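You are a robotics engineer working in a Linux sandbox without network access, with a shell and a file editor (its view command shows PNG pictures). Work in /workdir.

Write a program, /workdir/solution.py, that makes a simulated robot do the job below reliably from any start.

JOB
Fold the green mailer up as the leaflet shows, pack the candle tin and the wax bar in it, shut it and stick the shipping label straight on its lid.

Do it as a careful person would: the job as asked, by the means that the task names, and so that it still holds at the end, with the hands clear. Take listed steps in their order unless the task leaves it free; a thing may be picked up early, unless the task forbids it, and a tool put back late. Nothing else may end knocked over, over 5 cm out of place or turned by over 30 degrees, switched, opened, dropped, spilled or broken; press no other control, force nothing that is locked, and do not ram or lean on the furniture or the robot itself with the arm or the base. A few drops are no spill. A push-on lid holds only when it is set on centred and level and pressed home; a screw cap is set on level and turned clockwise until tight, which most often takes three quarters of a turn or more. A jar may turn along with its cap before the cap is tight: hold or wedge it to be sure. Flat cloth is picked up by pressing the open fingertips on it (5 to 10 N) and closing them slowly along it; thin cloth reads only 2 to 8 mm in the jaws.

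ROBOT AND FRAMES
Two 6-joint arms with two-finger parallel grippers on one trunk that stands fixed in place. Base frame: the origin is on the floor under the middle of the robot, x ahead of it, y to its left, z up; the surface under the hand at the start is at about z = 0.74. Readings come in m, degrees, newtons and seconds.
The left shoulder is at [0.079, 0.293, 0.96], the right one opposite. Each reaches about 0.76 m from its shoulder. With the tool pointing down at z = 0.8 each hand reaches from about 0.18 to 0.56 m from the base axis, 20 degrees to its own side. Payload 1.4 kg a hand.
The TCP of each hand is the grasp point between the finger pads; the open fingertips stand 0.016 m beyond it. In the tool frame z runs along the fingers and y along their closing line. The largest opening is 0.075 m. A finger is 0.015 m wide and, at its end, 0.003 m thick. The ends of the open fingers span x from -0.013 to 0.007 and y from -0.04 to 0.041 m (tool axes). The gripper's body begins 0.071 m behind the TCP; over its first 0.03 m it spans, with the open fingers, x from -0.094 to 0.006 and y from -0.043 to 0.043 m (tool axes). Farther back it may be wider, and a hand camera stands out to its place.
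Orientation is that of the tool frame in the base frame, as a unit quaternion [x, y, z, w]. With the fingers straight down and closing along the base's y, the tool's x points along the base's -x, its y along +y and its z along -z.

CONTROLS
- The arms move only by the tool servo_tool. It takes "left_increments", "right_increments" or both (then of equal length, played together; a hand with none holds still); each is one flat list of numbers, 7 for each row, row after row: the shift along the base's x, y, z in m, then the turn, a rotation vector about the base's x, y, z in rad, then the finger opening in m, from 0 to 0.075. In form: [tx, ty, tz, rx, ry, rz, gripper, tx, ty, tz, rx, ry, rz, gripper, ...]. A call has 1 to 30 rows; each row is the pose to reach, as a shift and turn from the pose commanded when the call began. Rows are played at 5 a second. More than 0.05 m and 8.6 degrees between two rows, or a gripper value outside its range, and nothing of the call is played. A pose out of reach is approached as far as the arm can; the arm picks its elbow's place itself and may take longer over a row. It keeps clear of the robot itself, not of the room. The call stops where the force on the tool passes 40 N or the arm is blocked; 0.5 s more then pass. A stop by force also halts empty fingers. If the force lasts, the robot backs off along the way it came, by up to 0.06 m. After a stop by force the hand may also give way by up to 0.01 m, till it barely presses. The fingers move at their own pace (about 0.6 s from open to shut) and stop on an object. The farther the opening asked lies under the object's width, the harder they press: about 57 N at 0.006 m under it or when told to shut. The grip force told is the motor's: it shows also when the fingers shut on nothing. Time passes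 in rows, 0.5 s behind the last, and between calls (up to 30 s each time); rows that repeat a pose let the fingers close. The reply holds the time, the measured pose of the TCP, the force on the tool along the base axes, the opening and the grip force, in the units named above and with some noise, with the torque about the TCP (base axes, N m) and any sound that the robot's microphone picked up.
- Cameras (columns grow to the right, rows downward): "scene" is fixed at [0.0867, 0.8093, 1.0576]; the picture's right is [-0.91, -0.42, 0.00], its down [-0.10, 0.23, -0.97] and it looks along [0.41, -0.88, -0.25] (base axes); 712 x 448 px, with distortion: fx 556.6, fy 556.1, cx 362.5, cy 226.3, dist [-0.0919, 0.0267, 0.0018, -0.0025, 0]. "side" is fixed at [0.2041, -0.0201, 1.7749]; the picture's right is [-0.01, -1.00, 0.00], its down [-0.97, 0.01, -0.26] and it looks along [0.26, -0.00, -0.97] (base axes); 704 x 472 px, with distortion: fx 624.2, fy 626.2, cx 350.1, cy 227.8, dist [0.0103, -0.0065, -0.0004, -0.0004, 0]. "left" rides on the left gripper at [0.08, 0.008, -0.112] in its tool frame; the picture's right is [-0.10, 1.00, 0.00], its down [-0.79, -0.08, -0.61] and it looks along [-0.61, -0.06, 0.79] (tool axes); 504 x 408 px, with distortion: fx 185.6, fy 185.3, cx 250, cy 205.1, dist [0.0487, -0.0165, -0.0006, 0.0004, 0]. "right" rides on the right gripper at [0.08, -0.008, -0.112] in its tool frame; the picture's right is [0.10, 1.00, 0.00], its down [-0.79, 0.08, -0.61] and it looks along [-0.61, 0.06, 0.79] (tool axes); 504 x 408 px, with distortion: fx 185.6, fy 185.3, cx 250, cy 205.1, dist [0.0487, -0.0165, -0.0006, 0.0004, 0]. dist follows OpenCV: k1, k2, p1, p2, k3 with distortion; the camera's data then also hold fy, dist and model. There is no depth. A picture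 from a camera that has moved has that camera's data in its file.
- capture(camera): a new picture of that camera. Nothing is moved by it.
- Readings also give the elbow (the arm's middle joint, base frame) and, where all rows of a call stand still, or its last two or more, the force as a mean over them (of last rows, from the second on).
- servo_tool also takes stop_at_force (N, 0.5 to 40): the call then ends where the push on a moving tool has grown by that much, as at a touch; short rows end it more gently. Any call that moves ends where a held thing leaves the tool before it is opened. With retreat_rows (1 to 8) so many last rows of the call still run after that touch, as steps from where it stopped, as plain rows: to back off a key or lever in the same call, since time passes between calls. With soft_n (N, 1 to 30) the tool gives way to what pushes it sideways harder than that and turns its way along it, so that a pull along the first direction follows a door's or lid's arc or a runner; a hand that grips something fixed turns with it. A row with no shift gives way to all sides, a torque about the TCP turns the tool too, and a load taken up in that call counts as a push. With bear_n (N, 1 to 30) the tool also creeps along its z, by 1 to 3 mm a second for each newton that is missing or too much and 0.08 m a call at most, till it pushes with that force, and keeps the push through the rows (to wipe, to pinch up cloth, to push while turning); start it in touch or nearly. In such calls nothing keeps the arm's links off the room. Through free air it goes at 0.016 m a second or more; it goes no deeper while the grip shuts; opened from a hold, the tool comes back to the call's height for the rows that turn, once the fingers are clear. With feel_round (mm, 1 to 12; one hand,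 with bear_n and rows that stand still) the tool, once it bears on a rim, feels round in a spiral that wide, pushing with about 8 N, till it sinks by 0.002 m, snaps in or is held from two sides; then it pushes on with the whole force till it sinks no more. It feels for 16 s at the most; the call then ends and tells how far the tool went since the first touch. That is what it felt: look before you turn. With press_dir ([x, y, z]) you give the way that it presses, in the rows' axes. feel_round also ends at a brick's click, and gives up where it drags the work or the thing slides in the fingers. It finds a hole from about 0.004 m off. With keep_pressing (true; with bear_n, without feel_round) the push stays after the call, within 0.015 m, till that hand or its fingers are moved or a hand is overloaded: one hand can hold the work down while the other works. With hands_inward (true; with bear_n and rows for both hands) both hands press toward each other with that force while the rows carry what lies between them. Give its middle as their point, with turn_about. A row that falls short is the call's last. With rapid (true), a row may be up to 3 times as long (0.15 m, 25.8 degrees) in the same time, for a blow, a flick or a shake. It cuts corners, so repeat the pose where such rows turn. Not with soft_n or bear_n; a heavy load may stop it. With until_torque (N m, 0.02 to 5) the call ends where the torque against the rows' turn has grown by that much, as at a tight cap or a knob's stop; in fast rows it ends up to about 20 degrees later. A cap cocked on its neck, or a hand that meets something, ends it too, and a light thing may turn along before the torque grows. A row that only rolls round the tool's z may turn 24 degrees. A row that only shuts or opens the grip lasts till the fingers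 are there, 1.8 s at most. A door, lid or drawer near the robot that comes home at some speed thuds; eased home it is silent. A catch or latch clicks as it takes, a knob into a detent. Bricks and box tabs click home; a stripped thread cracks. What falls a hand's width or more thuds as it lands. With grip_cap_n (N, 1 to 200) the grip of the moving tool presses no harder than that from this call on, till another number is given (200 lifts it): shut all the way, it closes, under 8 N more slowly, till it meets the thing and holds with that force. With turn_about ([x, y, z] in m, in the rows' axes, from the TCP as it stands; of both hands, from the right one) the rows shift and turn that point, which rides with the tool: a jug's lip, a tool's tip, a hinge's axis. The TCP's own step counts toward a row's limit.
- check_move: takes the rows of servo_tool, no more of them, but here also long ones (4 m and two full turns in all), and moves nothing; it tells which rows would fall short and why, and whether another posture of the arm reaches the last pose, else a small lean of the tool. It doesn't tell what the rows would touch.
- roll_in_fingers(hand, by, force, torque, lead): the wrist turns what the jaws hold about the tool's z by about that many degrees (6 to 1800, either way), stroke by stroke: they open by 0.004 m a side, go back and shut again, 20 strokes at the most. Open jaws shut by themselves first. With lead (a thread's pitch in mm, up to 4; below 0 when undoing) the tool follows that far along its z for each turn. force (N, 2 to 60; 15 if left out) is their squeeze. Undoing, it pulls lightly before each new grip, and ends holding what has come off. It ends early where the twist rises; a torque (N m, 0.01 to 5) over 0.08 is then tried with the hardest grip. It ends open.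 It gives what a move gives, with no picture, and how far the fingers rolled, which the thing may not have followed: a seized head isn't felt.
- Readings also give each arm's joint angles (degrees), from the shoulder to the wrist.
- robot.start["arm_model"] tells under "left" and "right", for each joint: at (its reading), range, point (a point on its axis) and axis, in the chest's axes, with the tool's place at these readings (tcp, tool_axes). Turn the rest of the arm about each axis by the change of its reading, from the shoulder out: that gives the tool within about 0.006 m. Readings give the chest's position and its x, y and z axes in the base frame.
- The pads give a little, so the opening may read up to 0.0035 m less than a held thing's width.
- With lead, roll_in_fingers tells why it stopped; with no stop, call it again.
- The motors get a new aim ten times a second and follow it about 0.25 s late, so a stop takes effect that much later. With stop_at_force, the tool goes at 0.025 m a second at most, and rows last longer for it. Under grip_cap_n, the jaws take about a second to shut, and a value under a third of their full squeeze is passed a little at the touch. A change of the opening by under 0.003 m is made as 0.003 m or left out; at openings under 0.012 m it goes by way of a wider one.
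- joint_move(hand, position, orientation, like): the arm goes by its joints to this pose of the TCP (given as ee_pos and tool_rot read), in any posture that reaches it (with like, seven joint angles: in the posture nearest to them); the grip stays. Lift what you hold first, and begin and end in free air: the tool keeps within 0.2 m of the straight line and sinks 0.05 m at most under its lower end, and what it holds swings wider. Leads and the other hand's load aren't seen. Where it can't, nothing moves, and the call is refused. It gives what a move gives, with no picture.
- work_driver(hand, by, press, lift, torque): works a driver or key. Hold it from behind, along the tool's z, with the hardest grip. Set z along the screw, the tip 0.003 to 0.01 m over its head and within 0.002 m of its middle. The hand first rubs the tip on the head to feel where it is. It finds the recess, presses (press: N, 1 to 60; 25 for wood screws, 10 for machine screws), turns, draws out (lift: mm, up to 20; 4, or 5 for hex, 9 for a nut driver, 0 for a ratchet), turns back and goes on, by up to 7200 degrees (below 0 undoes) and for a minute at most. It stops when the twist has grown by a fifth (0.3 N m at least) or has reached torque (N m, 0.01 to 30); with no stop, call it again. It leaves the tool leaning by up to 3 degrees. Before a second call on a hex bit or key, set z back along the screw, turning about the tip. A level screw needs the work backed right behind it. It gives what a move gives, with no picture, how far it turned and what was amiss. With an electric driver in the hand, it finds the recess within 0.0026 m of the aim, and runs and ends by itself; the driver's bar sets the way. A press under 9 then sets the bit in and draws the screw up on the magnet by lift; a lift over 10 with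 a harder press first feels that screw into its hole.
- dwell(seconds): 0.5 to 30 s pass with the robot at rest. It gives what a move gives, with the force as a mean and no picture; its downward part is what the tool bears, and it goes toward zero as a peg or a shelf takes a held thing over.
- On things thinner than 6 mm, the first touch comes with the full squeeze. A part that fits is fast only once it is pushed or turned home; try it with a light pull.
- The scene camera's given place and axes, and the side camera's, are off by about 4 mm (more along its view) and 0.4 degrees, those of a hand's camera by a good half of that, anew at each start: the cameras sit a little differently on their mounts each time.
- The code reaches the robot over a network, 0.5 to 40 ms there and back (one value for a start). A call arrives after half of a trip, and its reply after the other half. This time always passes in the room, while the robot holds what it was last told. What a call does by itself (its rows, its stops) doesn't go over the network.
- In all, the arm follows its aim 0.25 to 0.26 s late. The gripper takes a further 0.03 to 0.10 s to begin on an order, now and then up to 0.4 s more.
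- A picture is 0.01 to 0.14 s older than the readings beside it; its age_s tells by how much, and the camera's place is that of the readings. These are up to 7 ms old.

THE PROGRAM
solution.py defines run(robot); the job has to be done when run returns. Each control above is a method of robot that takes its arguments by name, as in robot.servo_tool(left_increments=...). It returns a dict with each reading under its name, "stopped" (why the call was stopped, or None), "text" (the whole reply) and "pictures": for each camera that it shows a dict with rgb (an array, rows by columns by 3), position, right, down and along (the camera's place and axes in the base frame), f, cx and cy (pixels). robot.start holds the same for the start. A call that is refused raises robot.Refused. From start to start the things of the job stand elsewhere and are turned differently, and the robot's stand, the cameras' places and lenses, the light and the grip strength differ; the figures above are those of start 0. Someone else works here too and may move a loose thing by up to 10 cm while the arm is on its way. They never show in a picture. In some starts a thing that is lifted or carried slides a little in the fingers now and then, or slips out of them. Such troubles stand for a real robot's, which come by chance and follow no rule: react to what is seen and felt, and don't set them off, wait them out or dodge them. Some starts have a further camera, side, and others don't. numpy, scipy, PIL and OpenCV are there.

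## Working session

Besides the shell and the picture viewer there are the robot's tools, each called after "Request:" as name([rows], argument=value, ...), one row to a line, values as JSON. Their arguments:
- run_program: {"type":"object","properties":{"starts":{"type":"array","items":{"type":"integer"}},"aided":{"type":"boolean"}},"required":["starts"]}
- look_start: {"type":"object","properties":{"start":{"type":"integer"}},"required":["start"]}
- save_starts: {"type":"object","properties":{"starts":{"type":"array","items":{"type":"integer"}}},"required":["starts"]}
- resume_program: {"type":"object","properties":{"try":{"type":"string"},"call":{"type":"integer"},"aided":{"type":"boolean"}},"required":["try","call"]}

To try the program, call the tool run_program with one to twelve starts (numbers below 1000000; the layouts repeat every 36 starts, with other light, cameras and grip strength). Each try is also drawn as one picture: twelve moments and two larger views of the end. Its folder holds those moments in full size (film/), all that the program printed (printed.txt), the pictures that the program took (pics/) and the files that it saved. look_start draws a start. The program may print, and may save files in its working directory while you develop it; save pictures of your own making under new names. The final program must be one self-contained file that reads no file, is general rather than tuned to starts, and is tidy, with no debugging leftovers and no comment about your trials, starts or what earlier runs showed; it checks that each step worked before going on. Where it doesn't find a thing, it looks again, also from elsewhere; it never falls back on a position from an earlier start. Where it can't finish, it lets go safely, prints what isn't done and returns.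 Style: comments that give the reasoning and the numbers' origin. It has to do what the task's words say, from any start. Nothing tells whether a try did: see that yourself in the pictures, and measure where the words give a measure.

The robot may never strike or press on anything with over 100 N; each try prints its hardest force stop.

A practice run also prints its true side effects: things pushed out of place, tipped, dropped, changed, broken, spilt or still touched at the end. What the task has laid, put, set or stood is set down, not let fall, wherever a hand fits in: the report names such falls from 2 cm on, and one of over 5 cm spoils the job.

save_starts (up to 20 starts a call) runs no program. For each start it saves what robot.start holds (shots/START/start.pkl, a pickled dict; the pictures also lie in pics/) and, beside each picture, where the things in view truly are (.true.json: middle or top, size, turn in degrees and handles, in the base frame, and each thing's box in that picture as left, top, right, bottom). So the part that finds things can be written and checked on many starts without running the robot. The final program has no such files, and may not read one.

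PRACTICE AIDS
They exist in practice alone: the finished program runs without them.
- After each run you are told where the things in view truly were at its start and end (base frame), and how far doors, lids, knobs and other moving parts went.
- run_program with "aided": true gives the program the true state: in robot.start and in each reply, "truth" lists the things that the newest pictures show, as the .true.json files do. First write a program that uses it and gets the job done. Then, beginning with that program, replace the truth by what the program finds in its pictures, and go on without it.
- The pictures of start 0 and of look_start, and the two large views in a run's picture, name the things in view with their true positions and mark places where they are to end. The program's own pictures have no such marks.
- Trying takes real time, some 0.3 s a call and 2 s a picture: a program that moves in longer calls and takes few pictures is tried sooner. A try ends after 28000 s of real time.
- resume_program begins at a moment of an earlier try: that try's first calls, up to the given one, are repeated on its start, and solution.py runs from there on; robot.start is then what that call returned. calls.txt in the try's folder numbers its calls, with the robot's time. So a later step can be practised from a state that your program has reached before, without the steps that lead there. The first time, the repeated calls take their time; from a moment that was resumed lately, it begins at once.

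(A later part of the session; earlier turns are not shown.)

```bash
cd /workdir && cat src/d_job.py
```

```text
# ------------------------------------------------------------------------------ the job

SHUT = 3  # opening at which the fingers act as one without squeezing each other
LEANING = 68  # the front wall, while the sides are rolled: from 76 on its ears prop the wall tops
CORNER = vec(6, 0, 16)  # of the fingertips, on the side away from their broad backs
PACKING = 37  # lean at which the hand, flaring out behind the fingertips, fits between wall and lid


class Job(Rig):

    def find_box(self):
        pics = [self.picture(camera) for camera in self.fixed]
        (x, y, yaw), _ = find_blank(pics)
        self.belief.expect("box", (x, y, TABLE, 0, 0, yaw), (8, 8, 0.3, 0.2, 0.2, 3))
        self.belief.fit(pics)
        self.look(L)
        self.look(R)

    def drag(self, goal):
        """Slide the flat blank with a fingertip on each outer wall."""
        def spots(f, z, load=(0, 0, 0)):
            return {h: f.pose((0, SIGN[h] * 125, z), tool(h, 10, 0, 30), SHUT, load=load) for h in SIGN}

        self.move({h: [way] for h, way in spots(self.box(), 45).items()})
        self.look(L, R)
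        f = self.box()
        self.settle(spots(f, 8), 1)
        for hand in SIGN:
            self.press(hand, 8)
        shift, turn = goal.origin - f.origin, goal.yaw - f.yaw
        ways = {}
        for hand in SIGN:
            start, ways[hand] = self.goal[hand], []
            for share in np.linspace(0, 1, 8):
                swing = (rot(share * turn * Z) - np.eye(3)) @ f.v * SIGN[hand] * 125
                way = unit(shift + np.radians(turn) * np.cross(Z, f.v) * SIGN[hand] * 125)
                ways[hand].append(start._replace(place=start.place + share * shift + swing,
                                                 load=start.load + 6 * way))
        self.play(ways, step=8)
        st('drag', L, R)  #dbg
        self.play({h: [self.goal[h]._replace(load=0 * Z)] for h in SIGN})
        self.play({h: [self.goal[h]._replace(place=self.goal[h].place + 35 * Z)] for h in SIGN})
        self.belief.expect("box", (*goal.origin, 0, 0, goal.yaw), (8, 8, 0.3, 0.2, 0.2, 3))
        self.look(L, R, *self.fixed)

    def wall_grip(self, f, wall, floor=0, load=(0, 0, 0), gap=0, hand=None):
        """A hand's hold on the front wall, with wall and floor at these angles to the table."""
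        hand = hand or self.holder
        v, up = self.holds.get(hand, (45 if hand == R else 58, 36))
        point = (vec(46.5, SIGN[hand] * v, HALF_CARD) - 93 * vec(cos(floor), 0, -sin(floor))
                 - up * vec(cos(wall), 0, -sin(wall)))
        return f.pose(point, tool(hand, 38, 90 - wall, 90), gap, CORNER, load)

    def steer(self, *poses):
        """Take the hand that holds the front wall through these (frame, wall, press) poses."""
        self.move({self.holder: [self.wall_grip(f, wall, load=-press * Z) for f, wall, press in poses]})

    def follow(self, *cameras):
        """The box is where the hand holds it; pictures tell the rest."""
        hand = self.holder
        v, up = self.holds[hand]
        across = SIGN[hand] * (self.point(hand, Y) - self.point(hand, 0 * Y))
        yaw, wall = np.degrees(np.arctan2(across[1], across[0])), np.degrees(np.arccos(across[2]))
        origin = self.point(hand, CORNER) - rot(yaw * Z) @ vec(-46.5 - up * cos(wall), SIGN[hand] * v, 0)
        self.belief.expect("front", wall, 2)
        self.belief.loosen("back", 5)
        self.belief.loosen("lid", 1.5)
        self.belief.expect("box", (*origin[:2], TABLE, 0, 0, yaw), (4, 4, 1, 0.8, 0.8, 2))
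        self.look(*cameras)

    def let_go(self, hand):
        del self.holds[hand]
        self.nudge(hand, load=0 * Z, gap=26)
        self.nudge(hand, -55 * self.goal[hand].turn[:, 2])

    def prise_ear(self):
        """Bend the right front ear up by its edge, while the left hand holds the floor down."""
        hold, turn, pad = tool(L, 32, 0, 30), tool(R, 10), vec(0, -15, 16)
        f = self.box()
        self.move({L: [f.pose((0, 25, 30), hold, SHUT)], R: [f.pose((-73, -139, 20), turn, 30, pad)]})
        self.look(L, R, slid=2)
        self.settle({L: self.box().pose((0, 25, 8), hold, SHUT)}, 1)
        self.press(L, 15)
        self.look(R, slid=2)
        f = self.box()
        self.settle({R: f.pose((-73, -136.5, 4), turn, 30, pad)})
        self.press(R, 5, 1)
        start, pull = self.goal[R], self.goal[L]._replace(load=-15 * Z - 7 * f.v)
        self.play({L: [pull._replace(place=pull.place - 19 * f.v)]}, step=3)
        st('pull', R, L)  #dbg

        def edge(angle, push, down=0):
            along = cos(angle) * f.v - sin(angle) * Z
            return start._replace(place=start.place + 42 * (f.v - along), load=push * along - down * Z)

        self.play({R: [edge(0, 17, 6)]}, step=6)
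        st('pre', R, L)  #dbg
        self.play({R: [edge(angle, 17) for angle in (0, 3, 6, 10, 15, 20, 25, 30, 35, 40, 45, 50)]}, step=3)
        st('e50', R, L)  #dbg
        self.nudge(L, 12 * f.v, load=-17 * Z)
        self.play({R: [edge(35, 8), edge(25, 0)]}, step=8)
        self.nudge(R, -18 * f.v + 15 * Z)
        self.belief.expect("right front ear", 17, 8)
        self.look(R, slid=5)
        mark()  #dbg

    def start_front(self):
        """Raise the front wall by its ear until it stays clear of the table."""
        def pad(f, reach, wall=0, gap=24, height=None):
            point = vec(-32, -90 - reach * cos(42), reach * sin(42) if height is None else height)
            return f.pose(vec(-46.5, 0, 0) + rot(wall * Y) @ point, 
                          rot(wall * Y) @ tool(R, 45) @ rot(-(3 + wall / 3) * Y), gap, vec(0, -gap / 2, 16),
                          wall / 8 * vec(sin(wall), 0, cos(wall)))

        f = self.box()
        self.settle({R: pad(f, 70, height=6)})
        self.move({R: [pad(f, 50, height=3.5), pad(f, 25, height=6), pad(f, 18, height=9)]}, step=8)
        st('under', R, L)  #dbg
        self.move({R: [pad(f, 18, gap=6)]})
        self.nudge(R, gap=0)
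        st('grip', R, L)  #dbg
        self.move({R: [pad(f, 18, wall, 0) for wall in (12, 24, 36, 50)]})
        st('w55', R, L)  #dbg
        self.move({R: [pad(f, 18, wall, 0) for wall in (35, 18)]})
        self.nudge(R, gap=20)
        self.nudge(R, -35 * self.goal[R].turn[:, 2])
        st('off', R, L)  #dbg
        self.belief.expect("front", 22, 8)
        self.belief.expect("right front ear", 20, 10)

    def take_front(self, upto):
        """Hook a finger behind the front wall's edge, push the wall up and grip it."""
        turn = tool(R, 38, 10, 90)

        def pad(f, angle, depth, push=0, gap=70):
            along, across = vec(cos(angle), 0, -sin(angle)), vec(sin(angle), 0, cos(angle))
            return f.pose(vec(-46.5, -45, 0) - 63 * along, turn, gap, vec(6, gap / 2, 16 - depth),
                          push * along + (1.5 + angle / 22) * across * (depth > 0))

        angle = self.belief["front"]
        self.move({R: [pad(self.box().shifted(-8, -50), angle, -45), pad(self.box().shifted(-8), angle, -20)]})
        self.look(R, "scene", slid=4)
        mark()  #dbg
        f, angle = self.box(), self.belief["front"]
        if angle < 8:
            raise Trouble("the front wall stayed down")
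        depth = min(63 * sin(angle) - 3, 12)
        self.settle({R: pad(f.shifted(-8), angle, depth)._replace(load=0 * Z)}, 1)
        steps = [(a, depth, 7, 70) for a in (angle, angle + 5, 30, 37, 45) if angle <= a <= 45]
        steps += [(55, 17, 4, 60), (upto - 12, 22, 0, 45), (upto - 4, 26, 0, 28), (upto, 28, 0, 14)]
        self.move({R: [pad(f, max(a, angle), *rest) for a, *rest in steps]}, step=7)
        st('s80', R)  #dbg
        self.move({R: [self.wall_grip(f, upto, gap=4, hand=R)]})
        self.grip_front(R, upto)

    def grip_front(self, hand, wall):
        self.play({hand: [self.goal[hand]._replace(gap=0)]}, grip_cap_n=200)
        st('grip', hand)  #dbg
        _, v, z = self.box().local(self.point(hand, CORNER))
        self.holder, self.holds[hand] = hand, (abs(v), z / sin(wall))

    def raise_front(self):
        self.take_front(80)
        self.nudge(L, load=0 * Z)
        self.nudge(L, 25 * Z + 10 * self.box().v)
        self.follow(L, R, *self.fixed)
        mark()  #dbg

    def raise_back(self, x=352):
        """Hold the lid down and carry the floor up and over it."""
        self.steer((Frame(x, self.belief["y"]), 80, 3))
        self.follow(L, *self.fixed)
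        f, hold = self.box(), tool(L, 45, 0, 45)
        self.move({L: [f.pose((155, 50, 30), hold, SHUT)]})
        self.settle({L: f.pose((155, 50, 10), hold, SHUT)}, 1)
        self.press(L, 18)

        def over(floor, pushing=True):
            along, across = vec(cos(floor), 0, -sin(floor)), vec(sin(floor), 0, cos(floor))
            return self.wall_grip(f, 80 + 0.22 * floor, floor, 3 * along + pushing * floor / 13 * across)

        self.move({R: [over(a) for a in (15, 30, 45, 60, 75, 90)]})
        st('b90', R, L)  #dbg
        self.move({R: [over(a) for a in (102, 112)]})
        st('b114', R, L)  #dbg
        self.move({R: [over(a, False) for a in (100, 85, 70, 55)]})
        self.nudge(L, load=0 * Z)
        self.play({L: [self.goal[L]._replace(place=self.goal[L].place + shift)
                       for shift in (15 * Z + 10 * f.v, 60 * Z + 130 * f.v)]})
        st('off', R, L)  #dbg
        self.move({R: [over(a, False) for a in (40, 20)] + [self.wall_grip(f, 80)]})
        self.move({R: [self.wall_grip(f, a, load=(70 - a) / 7 * Z) for a in (92, 104, 117)]})
        st('over', R)  #dbg
        self.move({R: [self.wall_grip(f, a, load=-3 * Z) for a in (104, 90, LEANING)]})
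        st('back', R)  #dbg
        self.belief.expect("back", 49, 8)
        self.belief.loosen("lid", 5)
        self.follow(L, *self.fixed)
        mark()  #dbg

    def fold_ears(self, hand):
        """Push both ears of a side round with one fingertip, far enough for them to stay."""
        s = SIGN[hand]
        for wall, end in (("front", -1), ("back", 1)):
            def behind(ear, reach=27, off=6, force=0, up=0):
                angle = self.belief[wall] + (end > 0) * min(ear / 6, 6)
                hinge, inward = vec(end * cos(angle), 0, sin(angle)), vec(-end * sin(angle), 0, cos(angle))
                along, face = cos(ear) * s * Y + sin(ear) * inward, sin(ear) * s * Y - cos(ear) * inward
                point = vec(end * 46.5, s * 90, up) + (20 if end > 0 else 26) * hinge + reach * along + off * face
                turn = tool(hand, 42, min(25, ear / 2.4)) if end > 0 else tool(hand, 28, max(0, 18 - ear / 5), -60)
                return self.box().pose(point, turn, SHUT, load=-force * face)

            off, up = (26, 9) if end > 0 else (20, 4)
            self.move({hand: [behind(0, 70, 20, up=55)]})
            self.follow(hand, *self.fixed)
            self.track({hand: [behind(0, reach, off, up=up) for reach in (60, 42, 27)]
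                        + [behind(ear, force=1.5) for ear in range(0, 141, 20)]})
            self.move({hand: [behind(90), behind(70, off=14), behind(60, 45, 25, up=50)]})
            self.belief.expect(f"{hand} {wall} ear", 68, 8)
        mark()  #dbg

    def finger(self, f, hand, v, z, lean, gap=SHUT, push=(0, 0)):
        """The tip of the inner finger at this place across a side wall."""
        s = SIGN[hand]
        return f.pose((-5, s * v, z), tool(hand, lean), gap, vec(0, -s * gap / 2, 16), (0, s * push[0], push[1]))

    def raise_outer(self, hand):
        """Lift the box, and set it down with the side flap on a finger."""
        f, holder = self.box(), self.holder
        aside = f.shifted(v=-60 * SIGN[hand], z=115)
        self.move({holder: [self.wall_grip(f.shifted(z=60), 66), self.wall_grip(aside, 66)],
                   hand: [self.finger(f, hand, 205, z, 45) for z in (110, 80)]})
        self.track({holder: [self.wall_grip(g, 66) for g in (aside, f.shifted(z=115))]
                    + [self.wall_grip(f.shifted(z=z), LEANING) for z in (78, 46, 20, 9, 8, 8)],
                    hand: [self.finger(f, hand, *row) for row in (
                        (205, 28, 45), (200, 28, 45), (180, 25, 45), (160, 25, 45), (148, 28, 45),
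                        (137, 38, 45), (120, 48, 42), (101, 54, 38, SHUT, (-1, 0)))]})
        self.press(holder, 6, 2)

    def roll(self, hand, last):
        """Roll the inner wall over the ears."""
        def sweep(*rows):
            self.follow()
            self.track({hand: [self.finger(self.box(), hand, *row) for row in rows]}, step=10)

        mark()  #dbg
        self.turn_front(*((85, 101, 91) if last else (84,)))
        sweep((99, 106, 35), (79, 105, 30, SHUT, (-1, 0)), (63, 97, 22, 46), (51, 82, 16, 62))
        if not last:
            self.turn_front(LEANING)
        sweep((48, 65, 12, 58), (48, 51, 10, 53), (50, 38, 7, 48), (54, 26, 4, 42), (62, 18, 1, 33),
              (72, 17, 0, 23), (79, 22, -1, 18))
        self.latch(hand)

    def turn_front(self, *angles):
        """Turn the front wall about its crease, from where the hand now presses it down."""
        self.follow()
        f, start = self.box(), self.goal[self.holder]
        hinge, ways = start.place + f.at(-46.5, 0, HALF_CARD) - self.point(self.holder, 0 * Z), []
        for angle in angles:
            turn = rot((angle - self.belief["front"]) * f.v)
            ways.append(start._replace(place=hinge + turn @ (start.place - hinge), turn=turn @ start.turn))
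        self.play({self.holder: ways})
        st('turned', self.holder)  #dbg

    def latch(self, hand):
        """Click the inner wall's tab into the floor.

        A firm pinch drags the tab across the floor to its slot.  A light one then lets the pads
        slide, so that they pull the inner wall down beside the outer one.
        """
        clicks = self.clicks
        for _ in range(3):
            for gap, cap in ((0, 16), (14, 16), (0, 6)):
                self.track({hand: [self.finger(self.box(), hand, 90 - gap / 2, 26, -2, gap)]}, grip_cap_n=cap)
                st('pinch', hand)  #dbg
            for _ in range(7):
                if self.clicks == clicks:
                    self.nudge(hand, -2.5 * Z, load=-7 * Z)
                    st('down', hand)  #dbg
            self.nudge(hand, load=0 * Z, gap=18)
            if self.clicks > clicks:
                break
        else:
            raise Trouble(f"the {hand} tab did not click")
        for part, angle in (("outer", 89.5), ("top", 80), ("inner", 99), ("front ear", 89), ("back ear", 89)):
            self.belief.expect(f"{hand} {part}", angle, 1)
        self.nudge(hand, gap=26)
        self.nudge(hand, 75 * Z)
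        mark()  #dbg

    def fold_side(self, hand, place, last=False):
        self.steer((place, LEANING, 3))
        self.follow()
        self.fold_ears(hand)
        self.follow(hand, *self.fixed)
        self.raise_outer(hand)
        self.roll(hand, last)

    def change_hands(self):
        """Pass the front wall from the right hand to the left."""
        def over(height):
            way = self.wall_grip(self.box(), self.belief["front"], gap=26, hand=L)
            return way._replace(place=way.place - height * way.turn[:, 2])

        self.move({L: [self.box().pose((-30, 130, 110), tool(L, 30, 10, 45), 26), over(60)]})
        self.follow(L, *self.fixed)
        self.settle({L: over(0)}, 1)
        self.grip_front(L, self.belief["front"])
        self.let_go(R)
        self.nudge(L, load=-3 * Z)
        self.move({R: [self.box().pose((-70, -150, 110), tool(R, 30, 10, 0), SHUT)]})
        mark()  #dbg

    def stand_back(self, x=350):
        """Push the back wall upright from behind, where its ears snap under the wall tops.

        The lid's crease would give way before that, so the last push is made on the wall itself.
        """
        def behind(wall, high, v=62, off=7, lean=10, force=0):
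            along, across = vec(cos(wall), 0, sin(wall)), vec(sin(wall), 0, -cos(wall))
            return self.box().pose(vec(46.5, -v, HALF_CARD) + high * along + off * across,
                                   tool(R, 55, lean), SHUT, load=-force * across)

        self.steer((Frame(x, self.belief["y"]), 90, 5))
        self.follow(R, *self.fixed)
        wall = self.belief["back"]
        self.move({R: [self.finger(self.box(), R, 170, 130, 45), behind(wall, 165, 175, 35)]})
        self.track({R: [behind(wall, 165, 120, 35), behind(wall, 165, 62, 30)]
                    + [behind(angle, 165) for angle in np.linspace(wall, 72, 3)]
                    + [behind(74, high, lean=lean) for high, lean in ((130, 0), (95, -10), (60, -15))]})
        self.nudge(self.holder, load=self.goal[self.holder].load + 5 * self.box().u)
        for angle in (80, 86, 92, 98, 104):
            self.track({R: [behind(angle, 58, lean=-10, force=7)]}, 0)
        self.leave_back()

    def leave_back(self):
        self.nudge(self.holder, load=-3 * Z)
        self.move({R: [self.box().pose(point, tool(R, 55, -5), SHUT) for point in ((65, -66, 60), (75, -150, 110))]})
        self.belief.expect("back", 91, 1)
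        self.belief.expect("lid", 0, 4)
        self.follow(R, *self.fixed)

    def at_wing(self, hand, wing, gap, reach=30, lid=0, up=56, off=0):
        """The near fingertip on the outer face of a wing; the far one is behind the lid."""
        s = SIGN[hand]
        point = vec(-reach * sin(wing) + off * cos(wing), s * (82.5 + reach * cos(wing) + off * sin(wing)), up)
        return self.box().pose(vec(45, 0, 64.5) + rot(-lid * Y) @ point, tool(hand, 55, 0.7 * lid, 90), gap,
                               vec(-6, -s * gap / 2, 16))

    def crease_wing(self, hand):
        """Push a wing round, then pinch it flat against the lid, so that it stays well folded."""
        self.move({hand: [self.at_wing(hand, 0, 20, 80, up=100), self.at_wing(hand, 0, 20, 75, off=25)]})
        self.settle({hand: self.at_wing(hand, 0, 20, off=25)}, 1)
        self.track({hand: [self.at_wing(hand, wing, gap, off=4) for wing, gap in (
            (0, 20), (30, 30), (60, 45), (90, 48), (120, 42), (145, 32), (165, 20), (174, 10))]})
        self.play({hand: [self.goal[hand]._replace(gap=0)]}, grip_cap_n=20)
        st('pinch', hand)  #dbg
        self.track({hand: [self.at_wing(hand, wing, gap, off=4) for wing, gap in ((150, 32), (120, 44), (90, 50), (60, 50))]})
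        self.move({hand: [self.at_wing(hand, 20, 50, 60, up=70)]})
        self.belief.expect(f"{hand} wing", 92, 3)

    def pick(self, spot, width):
        """Take a thing up with the left hand, which leans as it will have to in the box."""
        def grip(z, gap):
            return spot.pose((2, 0, z), tool(L, 0, PACKING), gap)

        self.move({L: [grip(110, 75), grip(45, 75)]})
        self.track({L: [grip(z, min(width + 24, 75)) for z in (45, 25, 10, 9)]})
        self.play({L: [self.goal[L]._replace(gap=0)]}, grip_cap_n=20)
        st('pick', L)  #dbg
        self.track({L: [grip(z, 0) for z in (30, 105)]})

    def place(self, v, width):
        def grip(u, z, gap=0):
            return self.box().pose((u, v, z), tool(L, 0, PACKING), gap)

        self.track({L: [grip(-15, 110)]})
        self.look(L, *self.fixed, slid=3)
        self.track({L: [grip(4, z) for z in (95, 90, 70, 45, 22)]})
        self.press(L, 1)
        st('down', L)  #dbg
        self.nudge(L, gap=width + 7)
        self.track({L: [grip(2, 35, width + 7), grip(-5, 70, width + 7), grip(-15, 110, width + 7)]})
        self.look(L, *self.fixed, slid=5)

    def at_tuck(self, hand, lid, tuck, reach, gap, ahead=None, side=0, press=0):
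        """Fingertips so far along the tuck flap; side 1 means the near one, 0 their middle."""
        s, up = SIGN[hand], rot(-lid * Y) @ Z
        point = vec(45, s * 15, 64.5) + 89.5 * up + rot(-(lid + tuck) * Y) @ vec(3 * side, 0, reach)
        turn = tool(hand, 32, lid + tuck if ahead is None else ahead, 90)
        return self.box().pose(point, turn, gap, vec(3 * side, -side * s * gap / 2, 16), -press * up)

    def hold_tuck(self, hand):
        """Steady the box by the upright tuck flap."""
        self.move({hand: [self.at_tuck(hand, 0, 0, 85, 40, 15)]})
        self.look(hand, *self.fixed, slid=3)
        self.track({hand: [self.at_tuck(hand, 0, 0, reach, 40, ahead) for reach, ahead in ((70, 10), (45, 4), (22, 0), (22, 0))]})
        self.play({hand: [self.goal[hand]._replace(gap=0)]}, grip_cap_n=30)
        self.nudge(hand, load=-3 * Z)
        st('tuck', hand)  #dbg

    def leave(self, hand, gap=26, by=55):
        self.nudge(hand, load=0 * Z, gap=gap)
        self.nudge(hand, -by * self.goal[hand].turn[:, 2])

    def pin(self, hand):
        """Pin the box with one fingertip on a side wall and the other outside it, clear of the lid."""
        def corner(back):
            way = self.box().pose((-22, SIGN[hand] * 88, 67), tool(hand, 50), 12, vec(0, -SIGN[hand] * 6, 16))
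            return way._replace(place=way.place - back * way.turn[:, 2])

        self.move({hand: [corner(80), corner(25)]})
        self.look(hand, *self.fixed, slid=3)
        self.track({hand: [corner(back) for back in (20, 12, 6, 2, 1)]})
        self.press(hand, 15, 1)
        st('pin', hand)  #dbg

    def crease_tuck(self, hand):
        """Bend the held tuck flap over.  The wrist turns by 80 degrees; the lid leans back for the rest."""
        self.move({hand: [self.at_tuck(hand, lid, tuck, 22, 0) for lid, tuck in (
            (-4, 20), (-10, 45), (-16, 70), (-22, 92), (-28, 110))]}, step=10)
        st('bent', L, R)  #dbg
        self.move({hand: [self.at_tuck(hand, lid, tuck, 22, 0) for lid, tuck in ((-15, 85), (-4, 65), (3, 50))]}, step=10)
        st('back', L, R)  #dbg
        self.leave(hand, 36, 60)
        self.belief.expect("tuck", 50, 8)
        self.belief.loosen("lid", 5)
        self.look(hand, *self.fixed, slid=4)
        mark()  #dbg

    def shut(self, hand):
        """Fold the tuck flap down, take it between the fingers with the lid, and bring both down.

        The flap's tip clears the front wall from 112 degrees on.  It is folded no more than that
        takes, since it is its spring that keeps the lid shut.
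        """
        s = SIGN[hand]

        def on_flap(lid, tuck, ahead, gap, above=0, load=(0, 0, 0)):
            turn, reach = rot(-lid * Y), np.interp(tuck, (55, 105), (37, 26))  # the finger slides at first
            point = vec(45, -s * 10, 64.5) + turn @ (89.5 * Z + rot(-tuck * Y) @ vec(2 + above, 0, reach))
            return self.box().pose(point, tool(hand, 32, ahead, 90), gap, vec(6, -s * gap / 2, 16), turn @ load)

        def clasp(lid):
            ahead = 5 + 0.55 * lid
            return on_flap(lid, 124, ahead, 25 / cos(lid - ahead), load=(-1.5 * (lid > 15), 0, -3.5))

        def on_lid(lid, ahead, gap):
            turn = rot(-lid * Y)
            return self.box().pose(vec(45, -s * 10, 64.5) + turn @ vec(3, 0, 64), tool(hand, 32, ahead, 90), gap,
                                   vec(0, s * gap / 2, 16), -2 * turn @ X)

        lid, tuck = self.belief["lid"], self.belief["tuck"]
        self.move({hand: [on_flap(lid, tuck, 12, 48, 30)]})
        self.track({hand: [on_flap(lid, tuck, 12, 48, above) for above in (15, 8, 4)]
                    + [on_flap(lid + 8 * share, tuck + (124 - tuck) * share, 10, 48, load=(1, 0, -3))
                       for share in np.linspace(0.2, 1, 6)]}, step=5)
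        self.track({hand: [clasp(a) for a in np.linspace(lid + 8, 66, 6)]}, 0.3, step=5)
        st('in', L, R)  #dbg
        self.track({hand: [on_lid(71, 22, 40), on_lid(77, 8, 56), on_lid(83, 5, 62), on_lid(87, 5, 62)]}, 0.3)
        self.press(hand, 12)
        st('shut', L, R)  #dbg

    def at_label(self, spot, z, gap=0, u=0, back=0):
        """The right hand at the near end of a label whose middle is at this spot."""
        turn = self.label_turn
        way = spot.pose((u - 27, 0, z), turn, gap)
        return way._replace(place=way.place - back * way.turn[:, 2])

    def take_label(self, spot):
        self.move({R: [self.at_label(spot, 110, 24, -40), self.at_label(spot, 76, 24, -35)]})
        self.track({R: [self.at_label(spot, 76, 24, u) for u in (-30, -22, -12, -4, 0, 0)]})
        st('at', R)  #dbg
        snap(R, 'scene')  #dbg
        self.track({R: [self.at_label(spot, 78)]}, grip_cap_n=20)
        st('grip', R)  #dbg
        self.track({R: [self.at_label(spot, z, 0, u) for u, z in ((1, 86), (4, 96), (8, 106), (10, 118), (10, 130), (0, 150))]})
        snap(R, 'scene')  #dbg
```

```bash
cd /workdir && cat lab.py && cat solution.py && cat dry.py && cat t_range.py && cat t_lay.py && cat kin.py && cat show.sh && ls shots | head -50
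```

```text
"""development wrapper: builds the sources, logs, keeps pictures"""
import glob,sys,pickle,os,re
for _f in sorted(glob.glob('/workdir/src/*.py')): exec(compile(open(_f).read(),_f,'exec'))
np.set_printoptions(precision=1,suppress=True,linewidth=200)
DRY=False; TRUTH={}; RIG=None
SH={'green mailer ':'','left':'L','right':'R',' front ear':'fe',' back ear':'be',' inner wall':'in',' outer wall':'out',' wall top':'top',' lid wing':'wing','front wall':'F','back wall':'B','tuck flap':'tuck',' inner':'in',' outer':'out',' top':'top',' wing':'wing','front':'F','back':'B'}
def short(n):
    for k,v in SH.items(): n=n.replace(k,v)
    return n
LONG={short(n):n for n in PANEL}
def ints(a): return '('+' '.join('%.0f'%x for x in a)+')'
LAST={}
def boxof(m): return vec(*(1000*vec(*m['centre'])-[0,0,741.5]),m['tilt'],(m['yaw']+270)%360-180)
def state(rig,now):
    B=rig.belief; o=[]
    for s,n in list(LONG.items())[1:]:
        t=now.get(s,{}).get('now'); e=B[n]
        if t is not None and abs(t-e)>4: o.append('%s=%.0f/%.0f'%(s,e,t)+('?' if B.spread(n)>3 else ''))
    m=now.get('green mailer'); b=B['box']
    return ' '.join(o)+(' box'+ints(b-[0,0,TABLE,0,0,0]) if not m else ' err'+ints([*(b[:3]-[0,0,TABLE]-boxof(m)[:3]),b[3],b[4],b[5]-boxof(m)[4]]))
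def tstate(now,force=()):
    o=[]
    for s,t in now.items():
        if 'now' in t and abs(t['now']-LAST.get(s,0))>(1.5 if s not in force else -1): o.append('%s=%.0f'%(s,t['now'])); LAST[s]=t['now']
    m=now.get('green mailer')
    if m and np.abs(boxof(m)-LAST.get('box',0)).max()>2.1: LAST['box']=boxof(m); o.append(ints(boxof(m)))
    for n in ('candle tin','wax bar'):
        if m and n in now:
            b=boxof(m); p=(rot(-b[4]*Z)@(1000*vec(*now[n]['centre'])-[b[0],b[1],743]))
            if abs(p[1])<90 and np.abs(p[:2]-LAST.get(n,0)).max()>2.5: LAST[n]=p[:2]; o.append(n[:3]+ints(p[:2]))
    t=now.get('shipping label')
    if t:
        p=np.r_[1000*vec(*t['centre'])-[0,0,740],t['yaw']+90,t['tilt'],1000*np.diff(t['foot_top_z'])]
        if 'label' in LAST and np.abs(p-LAST['label']).max()>1.1:
            b=LAST.get('box',np.zeros(5)); q=p.copy()
            if np.linalg.norm(p[:2]-b[:2])<120: q[:2]=(rot(-b[4]*Z)@np.r_[p[:2]-b[:2],0])[:2]; q[3]-=b[4]
            o.append('lab'+ints(q)); LAST['label']=p
        LAST.setdefault('label',p)
    return ' '.join(o)
def line():
    f=sys._getframe()
    while f and ('c_move' in f.f_code.co_filename or 'lab.py' in f.f_code.co_filename or 'dry.py' in f.f_code.co_filename or f.f_code.co_name=='servo_tool' or f.f_code.co_filename=='<string>'): f=f.f_back
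    return '%s:%d'%(f.f_code.co_name,f.f_lineno) if f else ''
def overlay(B,pic,name):
    k=2 if pic.camera in SIGN else 3
    im=cv2.resize(pic.rgb[:,:,::-1],None,fx=k,fy=k,interpolation=cv2.INTER_CUBIC); T,S=B.poses()
    pa,pt,_=B.outline(pic); P=np.einsum('nij,nj->ni',T[pa],pt)+S[pa]
    for p in pic.project(P): cv2.circle(im,tuple(int(x) for x in (p+0.5)*k),1,(0,0,255),-1)
    if pic.camera not in SIGN:
        c=(pic.project(B['box'][:3]+50*Z)*k).astype(int); x=np.clip(c[0]-504,0,im.shape[1]-1008); y=np.clip(c[1]-408,0,im.shape[0]-816); im=im[y:y+816,x:x+1008]
    os.makedirs('ov',exist_ok=True); cv2.imwrite('ov/%s.jpg'%name,im)
class Spy:
    def __init__(s,robot): s.r=robot; s.start=robot.start; s.Refused=robot.Refused; s.n=0; s.now={}; s.fresh={}
    def __getattr__(s,name):
        def call(**kw):
            r=getattr(s.r,name)(**kw); s.n+=1
            if r.get('truth'):
                s.now={short(t['name']):t for t in r['truth']}; TRUTH.update(s.now); s.fresh.update(s.now)
            if name!='capture':
                s.fresh=dict(s.now)
                ex={k:v for k,v in r.items() if not k.startswith(('chest','truth','pictures','text','time','stopped','stops so')) and not k.endswith(('_ee_pos','_tool_rot','force','_torque','_gap','angles','_elbow','z of')) and v}
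                if ex: print('  EXTRA',s.n,line(),str(ex)[:170])
                if r['stopped']: print('  STOP',s.n,line(),r['stopped'][17:75].replace('the ',''))
            return r
        return call
_fit=Belief.fit
def fit(self,pics):
    if DRY or not pics: return 999
    before=pickle.dumps((self.x,self.cov,self.posture)); n=_fit(self,pics); s=RIG.robot
    print('  see',s.n,line(),n,state(RIG,s.fresh),tstate(s.fresh))
    for p in pics: overlay(self,p,'%03d_%s'%(s.n,p.camera))
    pickle.dump((before,[(p.camera,p.rgb,p.focal,p.centre,p.read,getattr(p,'joints',None),getattr(p,'strain',None)) for p in pics],dict(s.fresh)),open('ov/%03d.pkl'%s.n,'wb'))
    return n
Belief.fit=fit
def st(tag,*hands,only=None):
    r=RIG; f=r.box(); o=[]
    for h in hands: o.append('%s%s lag%s F%s g%.0f/%.0fN'%(h[0],ints(f.local(r.point(h))),ints(r.goal[h].place-r.read[h][0]),ints(r.force[h]),r.width[h],r.reply[h+'_grip_force']))
    print(tag,r.robot.n,*o,'|',tstate(r.robot.now))
def snap(*cams):
    """pictures that are only looked at"""
    if DRY: return
    for c in cams or RIG.fixed:
        p=Picture(c,RIG.robot.capture(camera=c)['pictures'][c])
        if c in SIGN: p.joints=joint_axes(c,*RIG.read[c]); p.strain=strain(*p.joints,RIG.read[c][0],RIG.goal[c].load)
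        p.turn,p.eye=RIG.belief.camera_pose(p,RIG.belief.x); overlay(RIG.belief,p,'%03d_%s'%(RIG.robot.n,c))
    print('  snap',RIG.robot.n,tstate(RIG.robot.fresh))
def mark():
    """state for resuming after the last call"""
    if not DRY: pickle.dump({k:v for k,v in RIG.__dict__.items() if k not in('robot','reply')},open('mark%03d.pkl'%RIG.robot.n,'wb')); print('MARK',RIG.robot.n)
def begin(robot,resume=None,cls=None):
    global RIG
    cls=cls or globals().get('Job',Rig)
    if not DRY: sys.stdout=open('log.txt','w',buffering=1)
    spy=Spy(robot)
    if resume:
        RIG=cls.__new__(cls); RIG.__dict__.update(pickle.load(open(glob.glob('/workdir/runs/%03d_*/mark%03d.pkl'%resume)[0],'rb'))); RIG.robot=spy; spy.n=resume[1]
        RIG.__dict__.setdefault('trim',{h:np.zeros(6) for h in SIGN})
        if DRY: robot.st={h:(RIG.aim[h][0]/1000,RIG.aim[h][1],RIG.aim[h][2]/1000) for h in SIGN}
    else: RIG=cls(spy)
    return RIG
VERB=set()
def tline(*hands):
    r=RIG; f=r.box(); who=line()
    if not DRY and who.split(':')[0] in VERB: print(' t',r.robot.n,*['%s%s F%s'%(h[0],ints(f.local(r.point(h))),ints(r.force[h])) for h in hands],tstate(r.robot.now))
def true_spot(name,yaw=None):
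    from laymap import truth
    os.chdir('/workdir'); t=TRUTH.get(name) or truth(26)[name]; os.chdir(HERE)
    return Frame(1000*t['centre'][0],1000*t['centre'][1],t['yaw'] if yaw is None else yaw)
HERE=os.getcwd()
def things():
    f=RIG.box()
    print('  things',*['%s%s y%.0f t%.0f'%(n[:3],ints(f.local(1000*vec(*t['centre']))),t['yaw']-f.yaw,t['tilt']) for n,t in RIG.robot.now.items() if n in('wax bar','candle tin','shipping label')])

def guard(job):
    """short report of a crash"""
    import traceback
    try: job()
    except Trouble as e: print('TROUBLE',e)
    except Exception as e:
        if DRY: raise
        print('CRASH',repr(e),[(f.name,f.lineno) for f in traceback.extract_tb(e.__traceback__)][1:])
import sys; sys.path.insert(0,'/workdir')
from lab import *
VERB.update(['job'])
def run(robot):
    r=begin(robot,(83,522))
    def job():
        f=r.box()
        def at(z,gap=0,back=0):
            w=f.pose((-27,-24,z),rot(22*Z)@tool(R,0,71-back/3,-90),gap); return w._replace(place=w.place-back*(w.turn[:,2]*vec(1,1,0)))
        r.track({R:[at(z) for z in (105,100,96,90,85,80,76,73,72)]}); snap(L,'scene'); mark()
        def on(u,v,z): return f.pose((u,v,z),tool(L,20,5),SHUT)
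        r.move({L:[on(15,-15,90)]}); r.settle({L:on(15,-15,75)},1); r.press(L,8); st('press',L,R); snap(L)
        r.track({R:[at(72,8),at(77,16),at(76,16,6),at(75,16,12),at(75,16,20),at(75,16,35)]}); snap(L,R,'scene'); mark()
        for u,v in((-10,-20),(-30,-20),(32,-20)):
            r.nudge(L,8*Z,load=0*Z); r.settle({L:on(u,v,74)},1); r.press(L,8); st('press',L)
        r.leave(L,SHUT); snap(L,'scene'); print(TRUTH.get('shipping label'))
    guard(job)
"""dry run: follows the commands exactly and reports reach and collision margins"""
import sys,pickle,numpy as np,kin
from scipy.spatial.transform import Rotation as Rot
S,X=pickle.load(open('/workdir/spheres.pkl','rb'))
X=X.copy(); X[:,3]=np.maximum(X[:,3],[12 if s[0]=='hand' and abs(s[1][2])>40 else 0 for s in S])
def spheres(h,p,R,g):
    q,F,m=kin.ik(h,p,R)
    return np.array([F[l][0]+F[l][1]@(c[:3]/1000+[0,sh*g/2,0]) for (l,_,_,sh),c in zip(S,X)]),q,m
RAD=X[:,3]/1000
from cfit0 import X0
def margins(st):
    a,qa,ma=spheres('left',*st['left']); b,qb,mb=spheres('right',*st['right'])
    arm=(np.linalg.norm(a[:,None]-b,axis=-1)-RAD[:,None]-RAD).min()*1000
    r0=X0[:,3]/1000
    body=[(np.maximum(c[:,0]-r0-0.152,c[:,2]-r0-0.9)).min()*1000 for c in(a,b)]
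    PL=np.array([[x,y,-70] for x in(-20,-90) for y in(-78,78)])/1000
    HW=np.array([[x,y,-52] for x in(6,-94) for y in(-43,43)]+[[100,0,-122]])/1000; tab=[]
    for i,h in enumerate(('left','right')):
        c=st[h][0]+PL@st[h][1].T; body[i]=min(body[i],np.maximum(c[:,0]-0.152,c[:,2]-0.92).min()*1000)
        tab.append((st[h][0]+HW@st[h][1].T)[:,2].min()*1000-745)
    return dict(jl=ma,jr=mb,arm=arm,bl=body[0],br=body[1],tl=tab[0],tr=tab[1]),qa,qb
class Fake:
    class Refused(Exception): pass
    def __init__(s,n):
        s.start=pickle.load(open(f'/workdir/shots/{n}/start.pkl','rb')); s.n=0
        s.st={h:(np.array(s.start[h+'_ee_pos']),Rot.from_quat(s.start[h+'_tool_rot']).as_matrix(),0.075) for h in('left','right')}
    def rep(s):
        r=dict(s.start); r['stopped']=None
        for h,(p,R,g) in s.st.items():
            r[h+'_ee_pos']=list(p); r[h+'_tool_rot']=Rot.from_matrix(R).as_quat(); r[h+'_finger_gap']=max(g,0.0025); r[h+'_force']=[0,0,30 if (p+R[:,2]*0.016)[2]-abs(R[2,1])*g/2<0.746 else 0]
        r.pop('arm_model'); r['heard']='click'; return r
    def servo_tool(s,**kw):
        s.n+=1; st0=dict(s.st); worst={}
        rows={h:np.reshape(kw[h+'_increments'],(-1,7)) for h in s.st if h+'_increments' in kw}
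        for i in range(len(next(iter(rows.values())))):
            for h,r in rows.items(): s.st[h]=(st0[h][0]+r[i,:3],Rot.from_rotvec(r[i,3:6]).as_matrix()@st0[h][1],r[i,6])
            m,qa,qb=margins(s.st)
            for k,v in m.items():
                if v<4 and v<worst.get(k,(9,))[0]: worst[k]=(round(v),i,(qa if k=='jl' else qb).round().tolist() if k[0]=='j' else '')
        if worst and (lab.line(),set(worst))!=getattr(s,'was',0): print('DRY',lab.line(),worst,file=sys.stderr); s.was=(lab.line(),set(worst))
        return s.rep()
    def dwell(s,**kw): return s.rep()
    def capture(s,camera): return s.rep()
if __name__=='__main__':
    import os,io,lab; lab.DRY=True; lab.Belief.choose=lambda *a,**k:None
    f=Fake(int(sys.argv[1])); import solution; os.chdir('/tmp'); sys.stdout=io.StringIO(); solution.run(f); print('calls',f.n,file=sys.stderr)
import sys,io,os,collections,lab,dry,numpy as np
from lab import *
from multiprocessing import Pool
lab.DRY=True
class F(dry.Fake):
    def servo_tool(s,**kw):
        st0=dict(s.st); rows={h:np.reshape(kw[h+'_increments'],(-1,7)) for h in s.st if h+'_increments' in kw}
        n=len(next(iter(rows.values())))
        for i in range(n):
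            for h,r in rows.items(): s.st[h]=(st0[h][0]+r[i,:3],dry.Rot.from_rotvec(r[i,3:6]).as_matrix()@st0[h][1],r[i,6])
            if i%2==0 or i==n-1:
                m=dry.margins(s.st)[0]; k=min(m,key=m.get); w=lab.line().split(':')[0]
                if m[k]<s.worst.get(w,(99,))[0]: s.worst[w]=(round(m[k]),k)
        return s.rep()
def one(a):
    x,y=a; f=F(26); f.worst={}; out=sys.stdout; sys.stdout=io.StringIO(); r=begin(f)
    r.belief.expect('box',(x,y,TABLE,0,0,0),1)
    PLAN(r,x,y); sys.stdout=out
    return '%d,%d '%a+' '.join('%s:%d%s'%(w,*v) for w,v in f.worst.items() if v[0]<2)
def PLAN(r,x,y):
    r.drag(Frame(x,y)); r.prise_ear(); r.start_front(); r.raise_front(); r.raise_back(x); r.fold_side(L,Frame(x,y)); r.change_hands(); r.fold_side(R,Frame(x,y),True); r.stand_back(x)
if __name__=='__main__':
    for l in Pool(2).map(one,eval(sys.argv[1])): print(l)
import lab,pickle
from lab import *
from laymap import truth
def load(s):
    st=pickle.load(open(f'shots/{s}/start.pkl','rb'))
    return {c:Picture(c,d) for c,d in st['pictures'].items()}
if __name__=='__main__':
  for s in range(36):
    P=load(s); T=truth(s); p=P['side']
    hsv=cv2.cvtColor(p.rgb,cv2.COLOR_RGB2HSV).astype(float)
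    wood=from_above(p,((hsv[...,1]>95)&(hsv[...,2]>40))*1.0)
    m=T['green mailer']; f=Frame(1000*m['centre'][0],1000*m['centre'][1],m['yaw']+90)
    pts=np.array([f.at(*q) for q in RIM])
    band=(MAP_Y>-20)&(MAP_Y<20); prof=wood[:,band].mean(1); sel=(MAP_X>150)&(MAP_X<420)
    c=np.cumsum(prof[sel]-0.5); edge=MAP_X[sel][c.argmin()]+2
    rowsel=(MAP_X>edge+20)&(MAP_X<edge+200); py=wood[rowsel].mean(0); ys=(MAP_Y>-560)&(MAP_Y<-200); c=np.cumsum(py[ys]-0.3); right=MAP_Y[ys][c.argmin()]
    white=from_above(p,((hsv[...,1]<70)&(hsv[...,2]>130))*1.0)>0.5
    white&=(MAP_X[:,None]>500)&(MAP_Y>-330)&(MAP_Y<450)
    n,lb,stt,_=cv2.connectedComponentsWithStats(cv2.morphologyEx(white.astype(np.uint8),cv2.MORPH_OPEN,np.ones((3,3))))
    k=1+stt[1:,4].argmax(); ij=np.argwhere(lb==k); lx,ly=MAP_X[ij[:,0]],MAP_Y[ij[:,1]]
    foot=[int(lx[abs(ly-y)<12].min()) if (abs(ly-y)<12).any() else 0 for y in(-150,-50,50,150,250)]
    o=['%4.0f %4.0f'%(1000*T[n]['centre'][0],1000*T[n]['centre'][1])+(' %4.0f'%((T[n]['yaw']+a+180)%360-180) if a is not None else '') for n,a in(('green mailer',90),('candle tin',None),('wax bar',0),('shipping label',90))]
    print('%2d e%3.0f m%3.0f M%3.0f r%4.0f|'%(s,edge,pts[:,0].min(),pts[:,0].max(),right),'|'.join(o),foot,'R' if P['scene'].eye[1]<0 else 'L')
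"""closed-form IK of the arms and link frames"""
import numpy as np
SH={'left':np.array([0.06,0.3,0.96]),'right':np.array([0.06,-0.3,0.96])}
L1,L2,L4,LW,OFF=0.264,0.2522,0.074,0.1666,0.0440
def ik(h,p,R):
    """returns q (deg: az,j2,j3,j4,j5,j6), frames dict, margin (deg to nearest limit; <0 out)"""
    W=p+R@np.array([-OFF,0,-LW]); t=R[:,2]
    d=W-SH[h]; az=np.arctan2(d[1],d[0]); r=np.array([np.cos(az),np.sin(az),0]); n=np.array([-r[1],r[0],0]); z=np.array([0,0,1.])
    j5=np.arcsin(np.clip(t@n,-1,1)); a=t-(t@n)*n; a/=np.linalg.norm(a)
    P4=W-L4*a; P2=SH[h]+0.02*r; e=P4-P2; D=np.linalg.norm(e)
    c=(L1*L1+D*D-L2*L2)/(2*L1*D)
    reach=(L1+L2-D)
    el=np.arctan2(e[2],e@r)+np.arccos(np.clip(c,-1,1))
    u=np.cos(el)*r+np.sin(el)*z; P3=P2+L1*u; f=(P4-P3)/np.linalg.norm(P4-P3)
    ef=np.arctan2(f[2],f@r); ea=np.arctan2(a[2],a@r)
    q2=90-np.degrees(el); q3=np.degrees(el-ef)+13.8; q4=np.degrees(ef-ea)-13.8
    ax5=np.cross(a,n)            # radially out when the tool points down
    x0=-ax5; y0=np.cross(t,x0)
    j6=np.degrees(np.arctan2(R[:,0]@y0,R[:,0]@x0))
    q=np.array([np.degrees(az),q2,q3,q4,np.degrees(j5),j6])
    m=min(q2+88,118-q2,q3-2,175-q3,88-abs(q4),88-abs(q[4]),118-abs(j6),reach*1000)
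    F={'upper':(P2,np.c_[u,n,np.cross(u,n)]),'fore':(P3,np.c_[f,n,np.cross(f,n)]),'l4':(W,np.c_[ax5,n,-a]),'l5':(W,np.c_[x0,y0,t]),'hand':(p,R)}
    return q,F,m
if __name__=='__main__':
    import pickle
    from scipy.spatial.transform import Rotation as Rot
    f=open('runs/021_start20/moves.pkl','rb')
    for i in range(12):
        _,l=pickle.load(f)
        for h in('left','right'):
            if i%4==0: print(h,ik(h,np.array(l[h+'_ee_pos']),Rot.from_quat(l[h+'_tool_rot']).as_matrix())[0].round(1),l[h+'_joint angles'])
#!/bin/bash
# show.sh ncols pattern... : log of the newest run, and a montage of its overlays
cd /workdir; R=${RUN:-$(./last.sh)}; echo $R; [ -z "$NOLOG" ] && { cat $R/log.txt | tail -${TAIL:-200}; grep -A60 Traceback $R/printed.txt | tail -1; }
N=$1; shift; F=""; for p in "$@"; do F="$F $(ls $R/ov/*$p*.jpg)"; done; [ -n "$F" ] && python3 mont.py v/a.png $N $((${W:-1500}/$N)) $F; true
0
1
10
11
12
13
14
15
16
17
18
19
2
20
21
22
23
24
25
26
27
28
29
3
30
31
32
33
34
35
4
5
6
7
8
9
```

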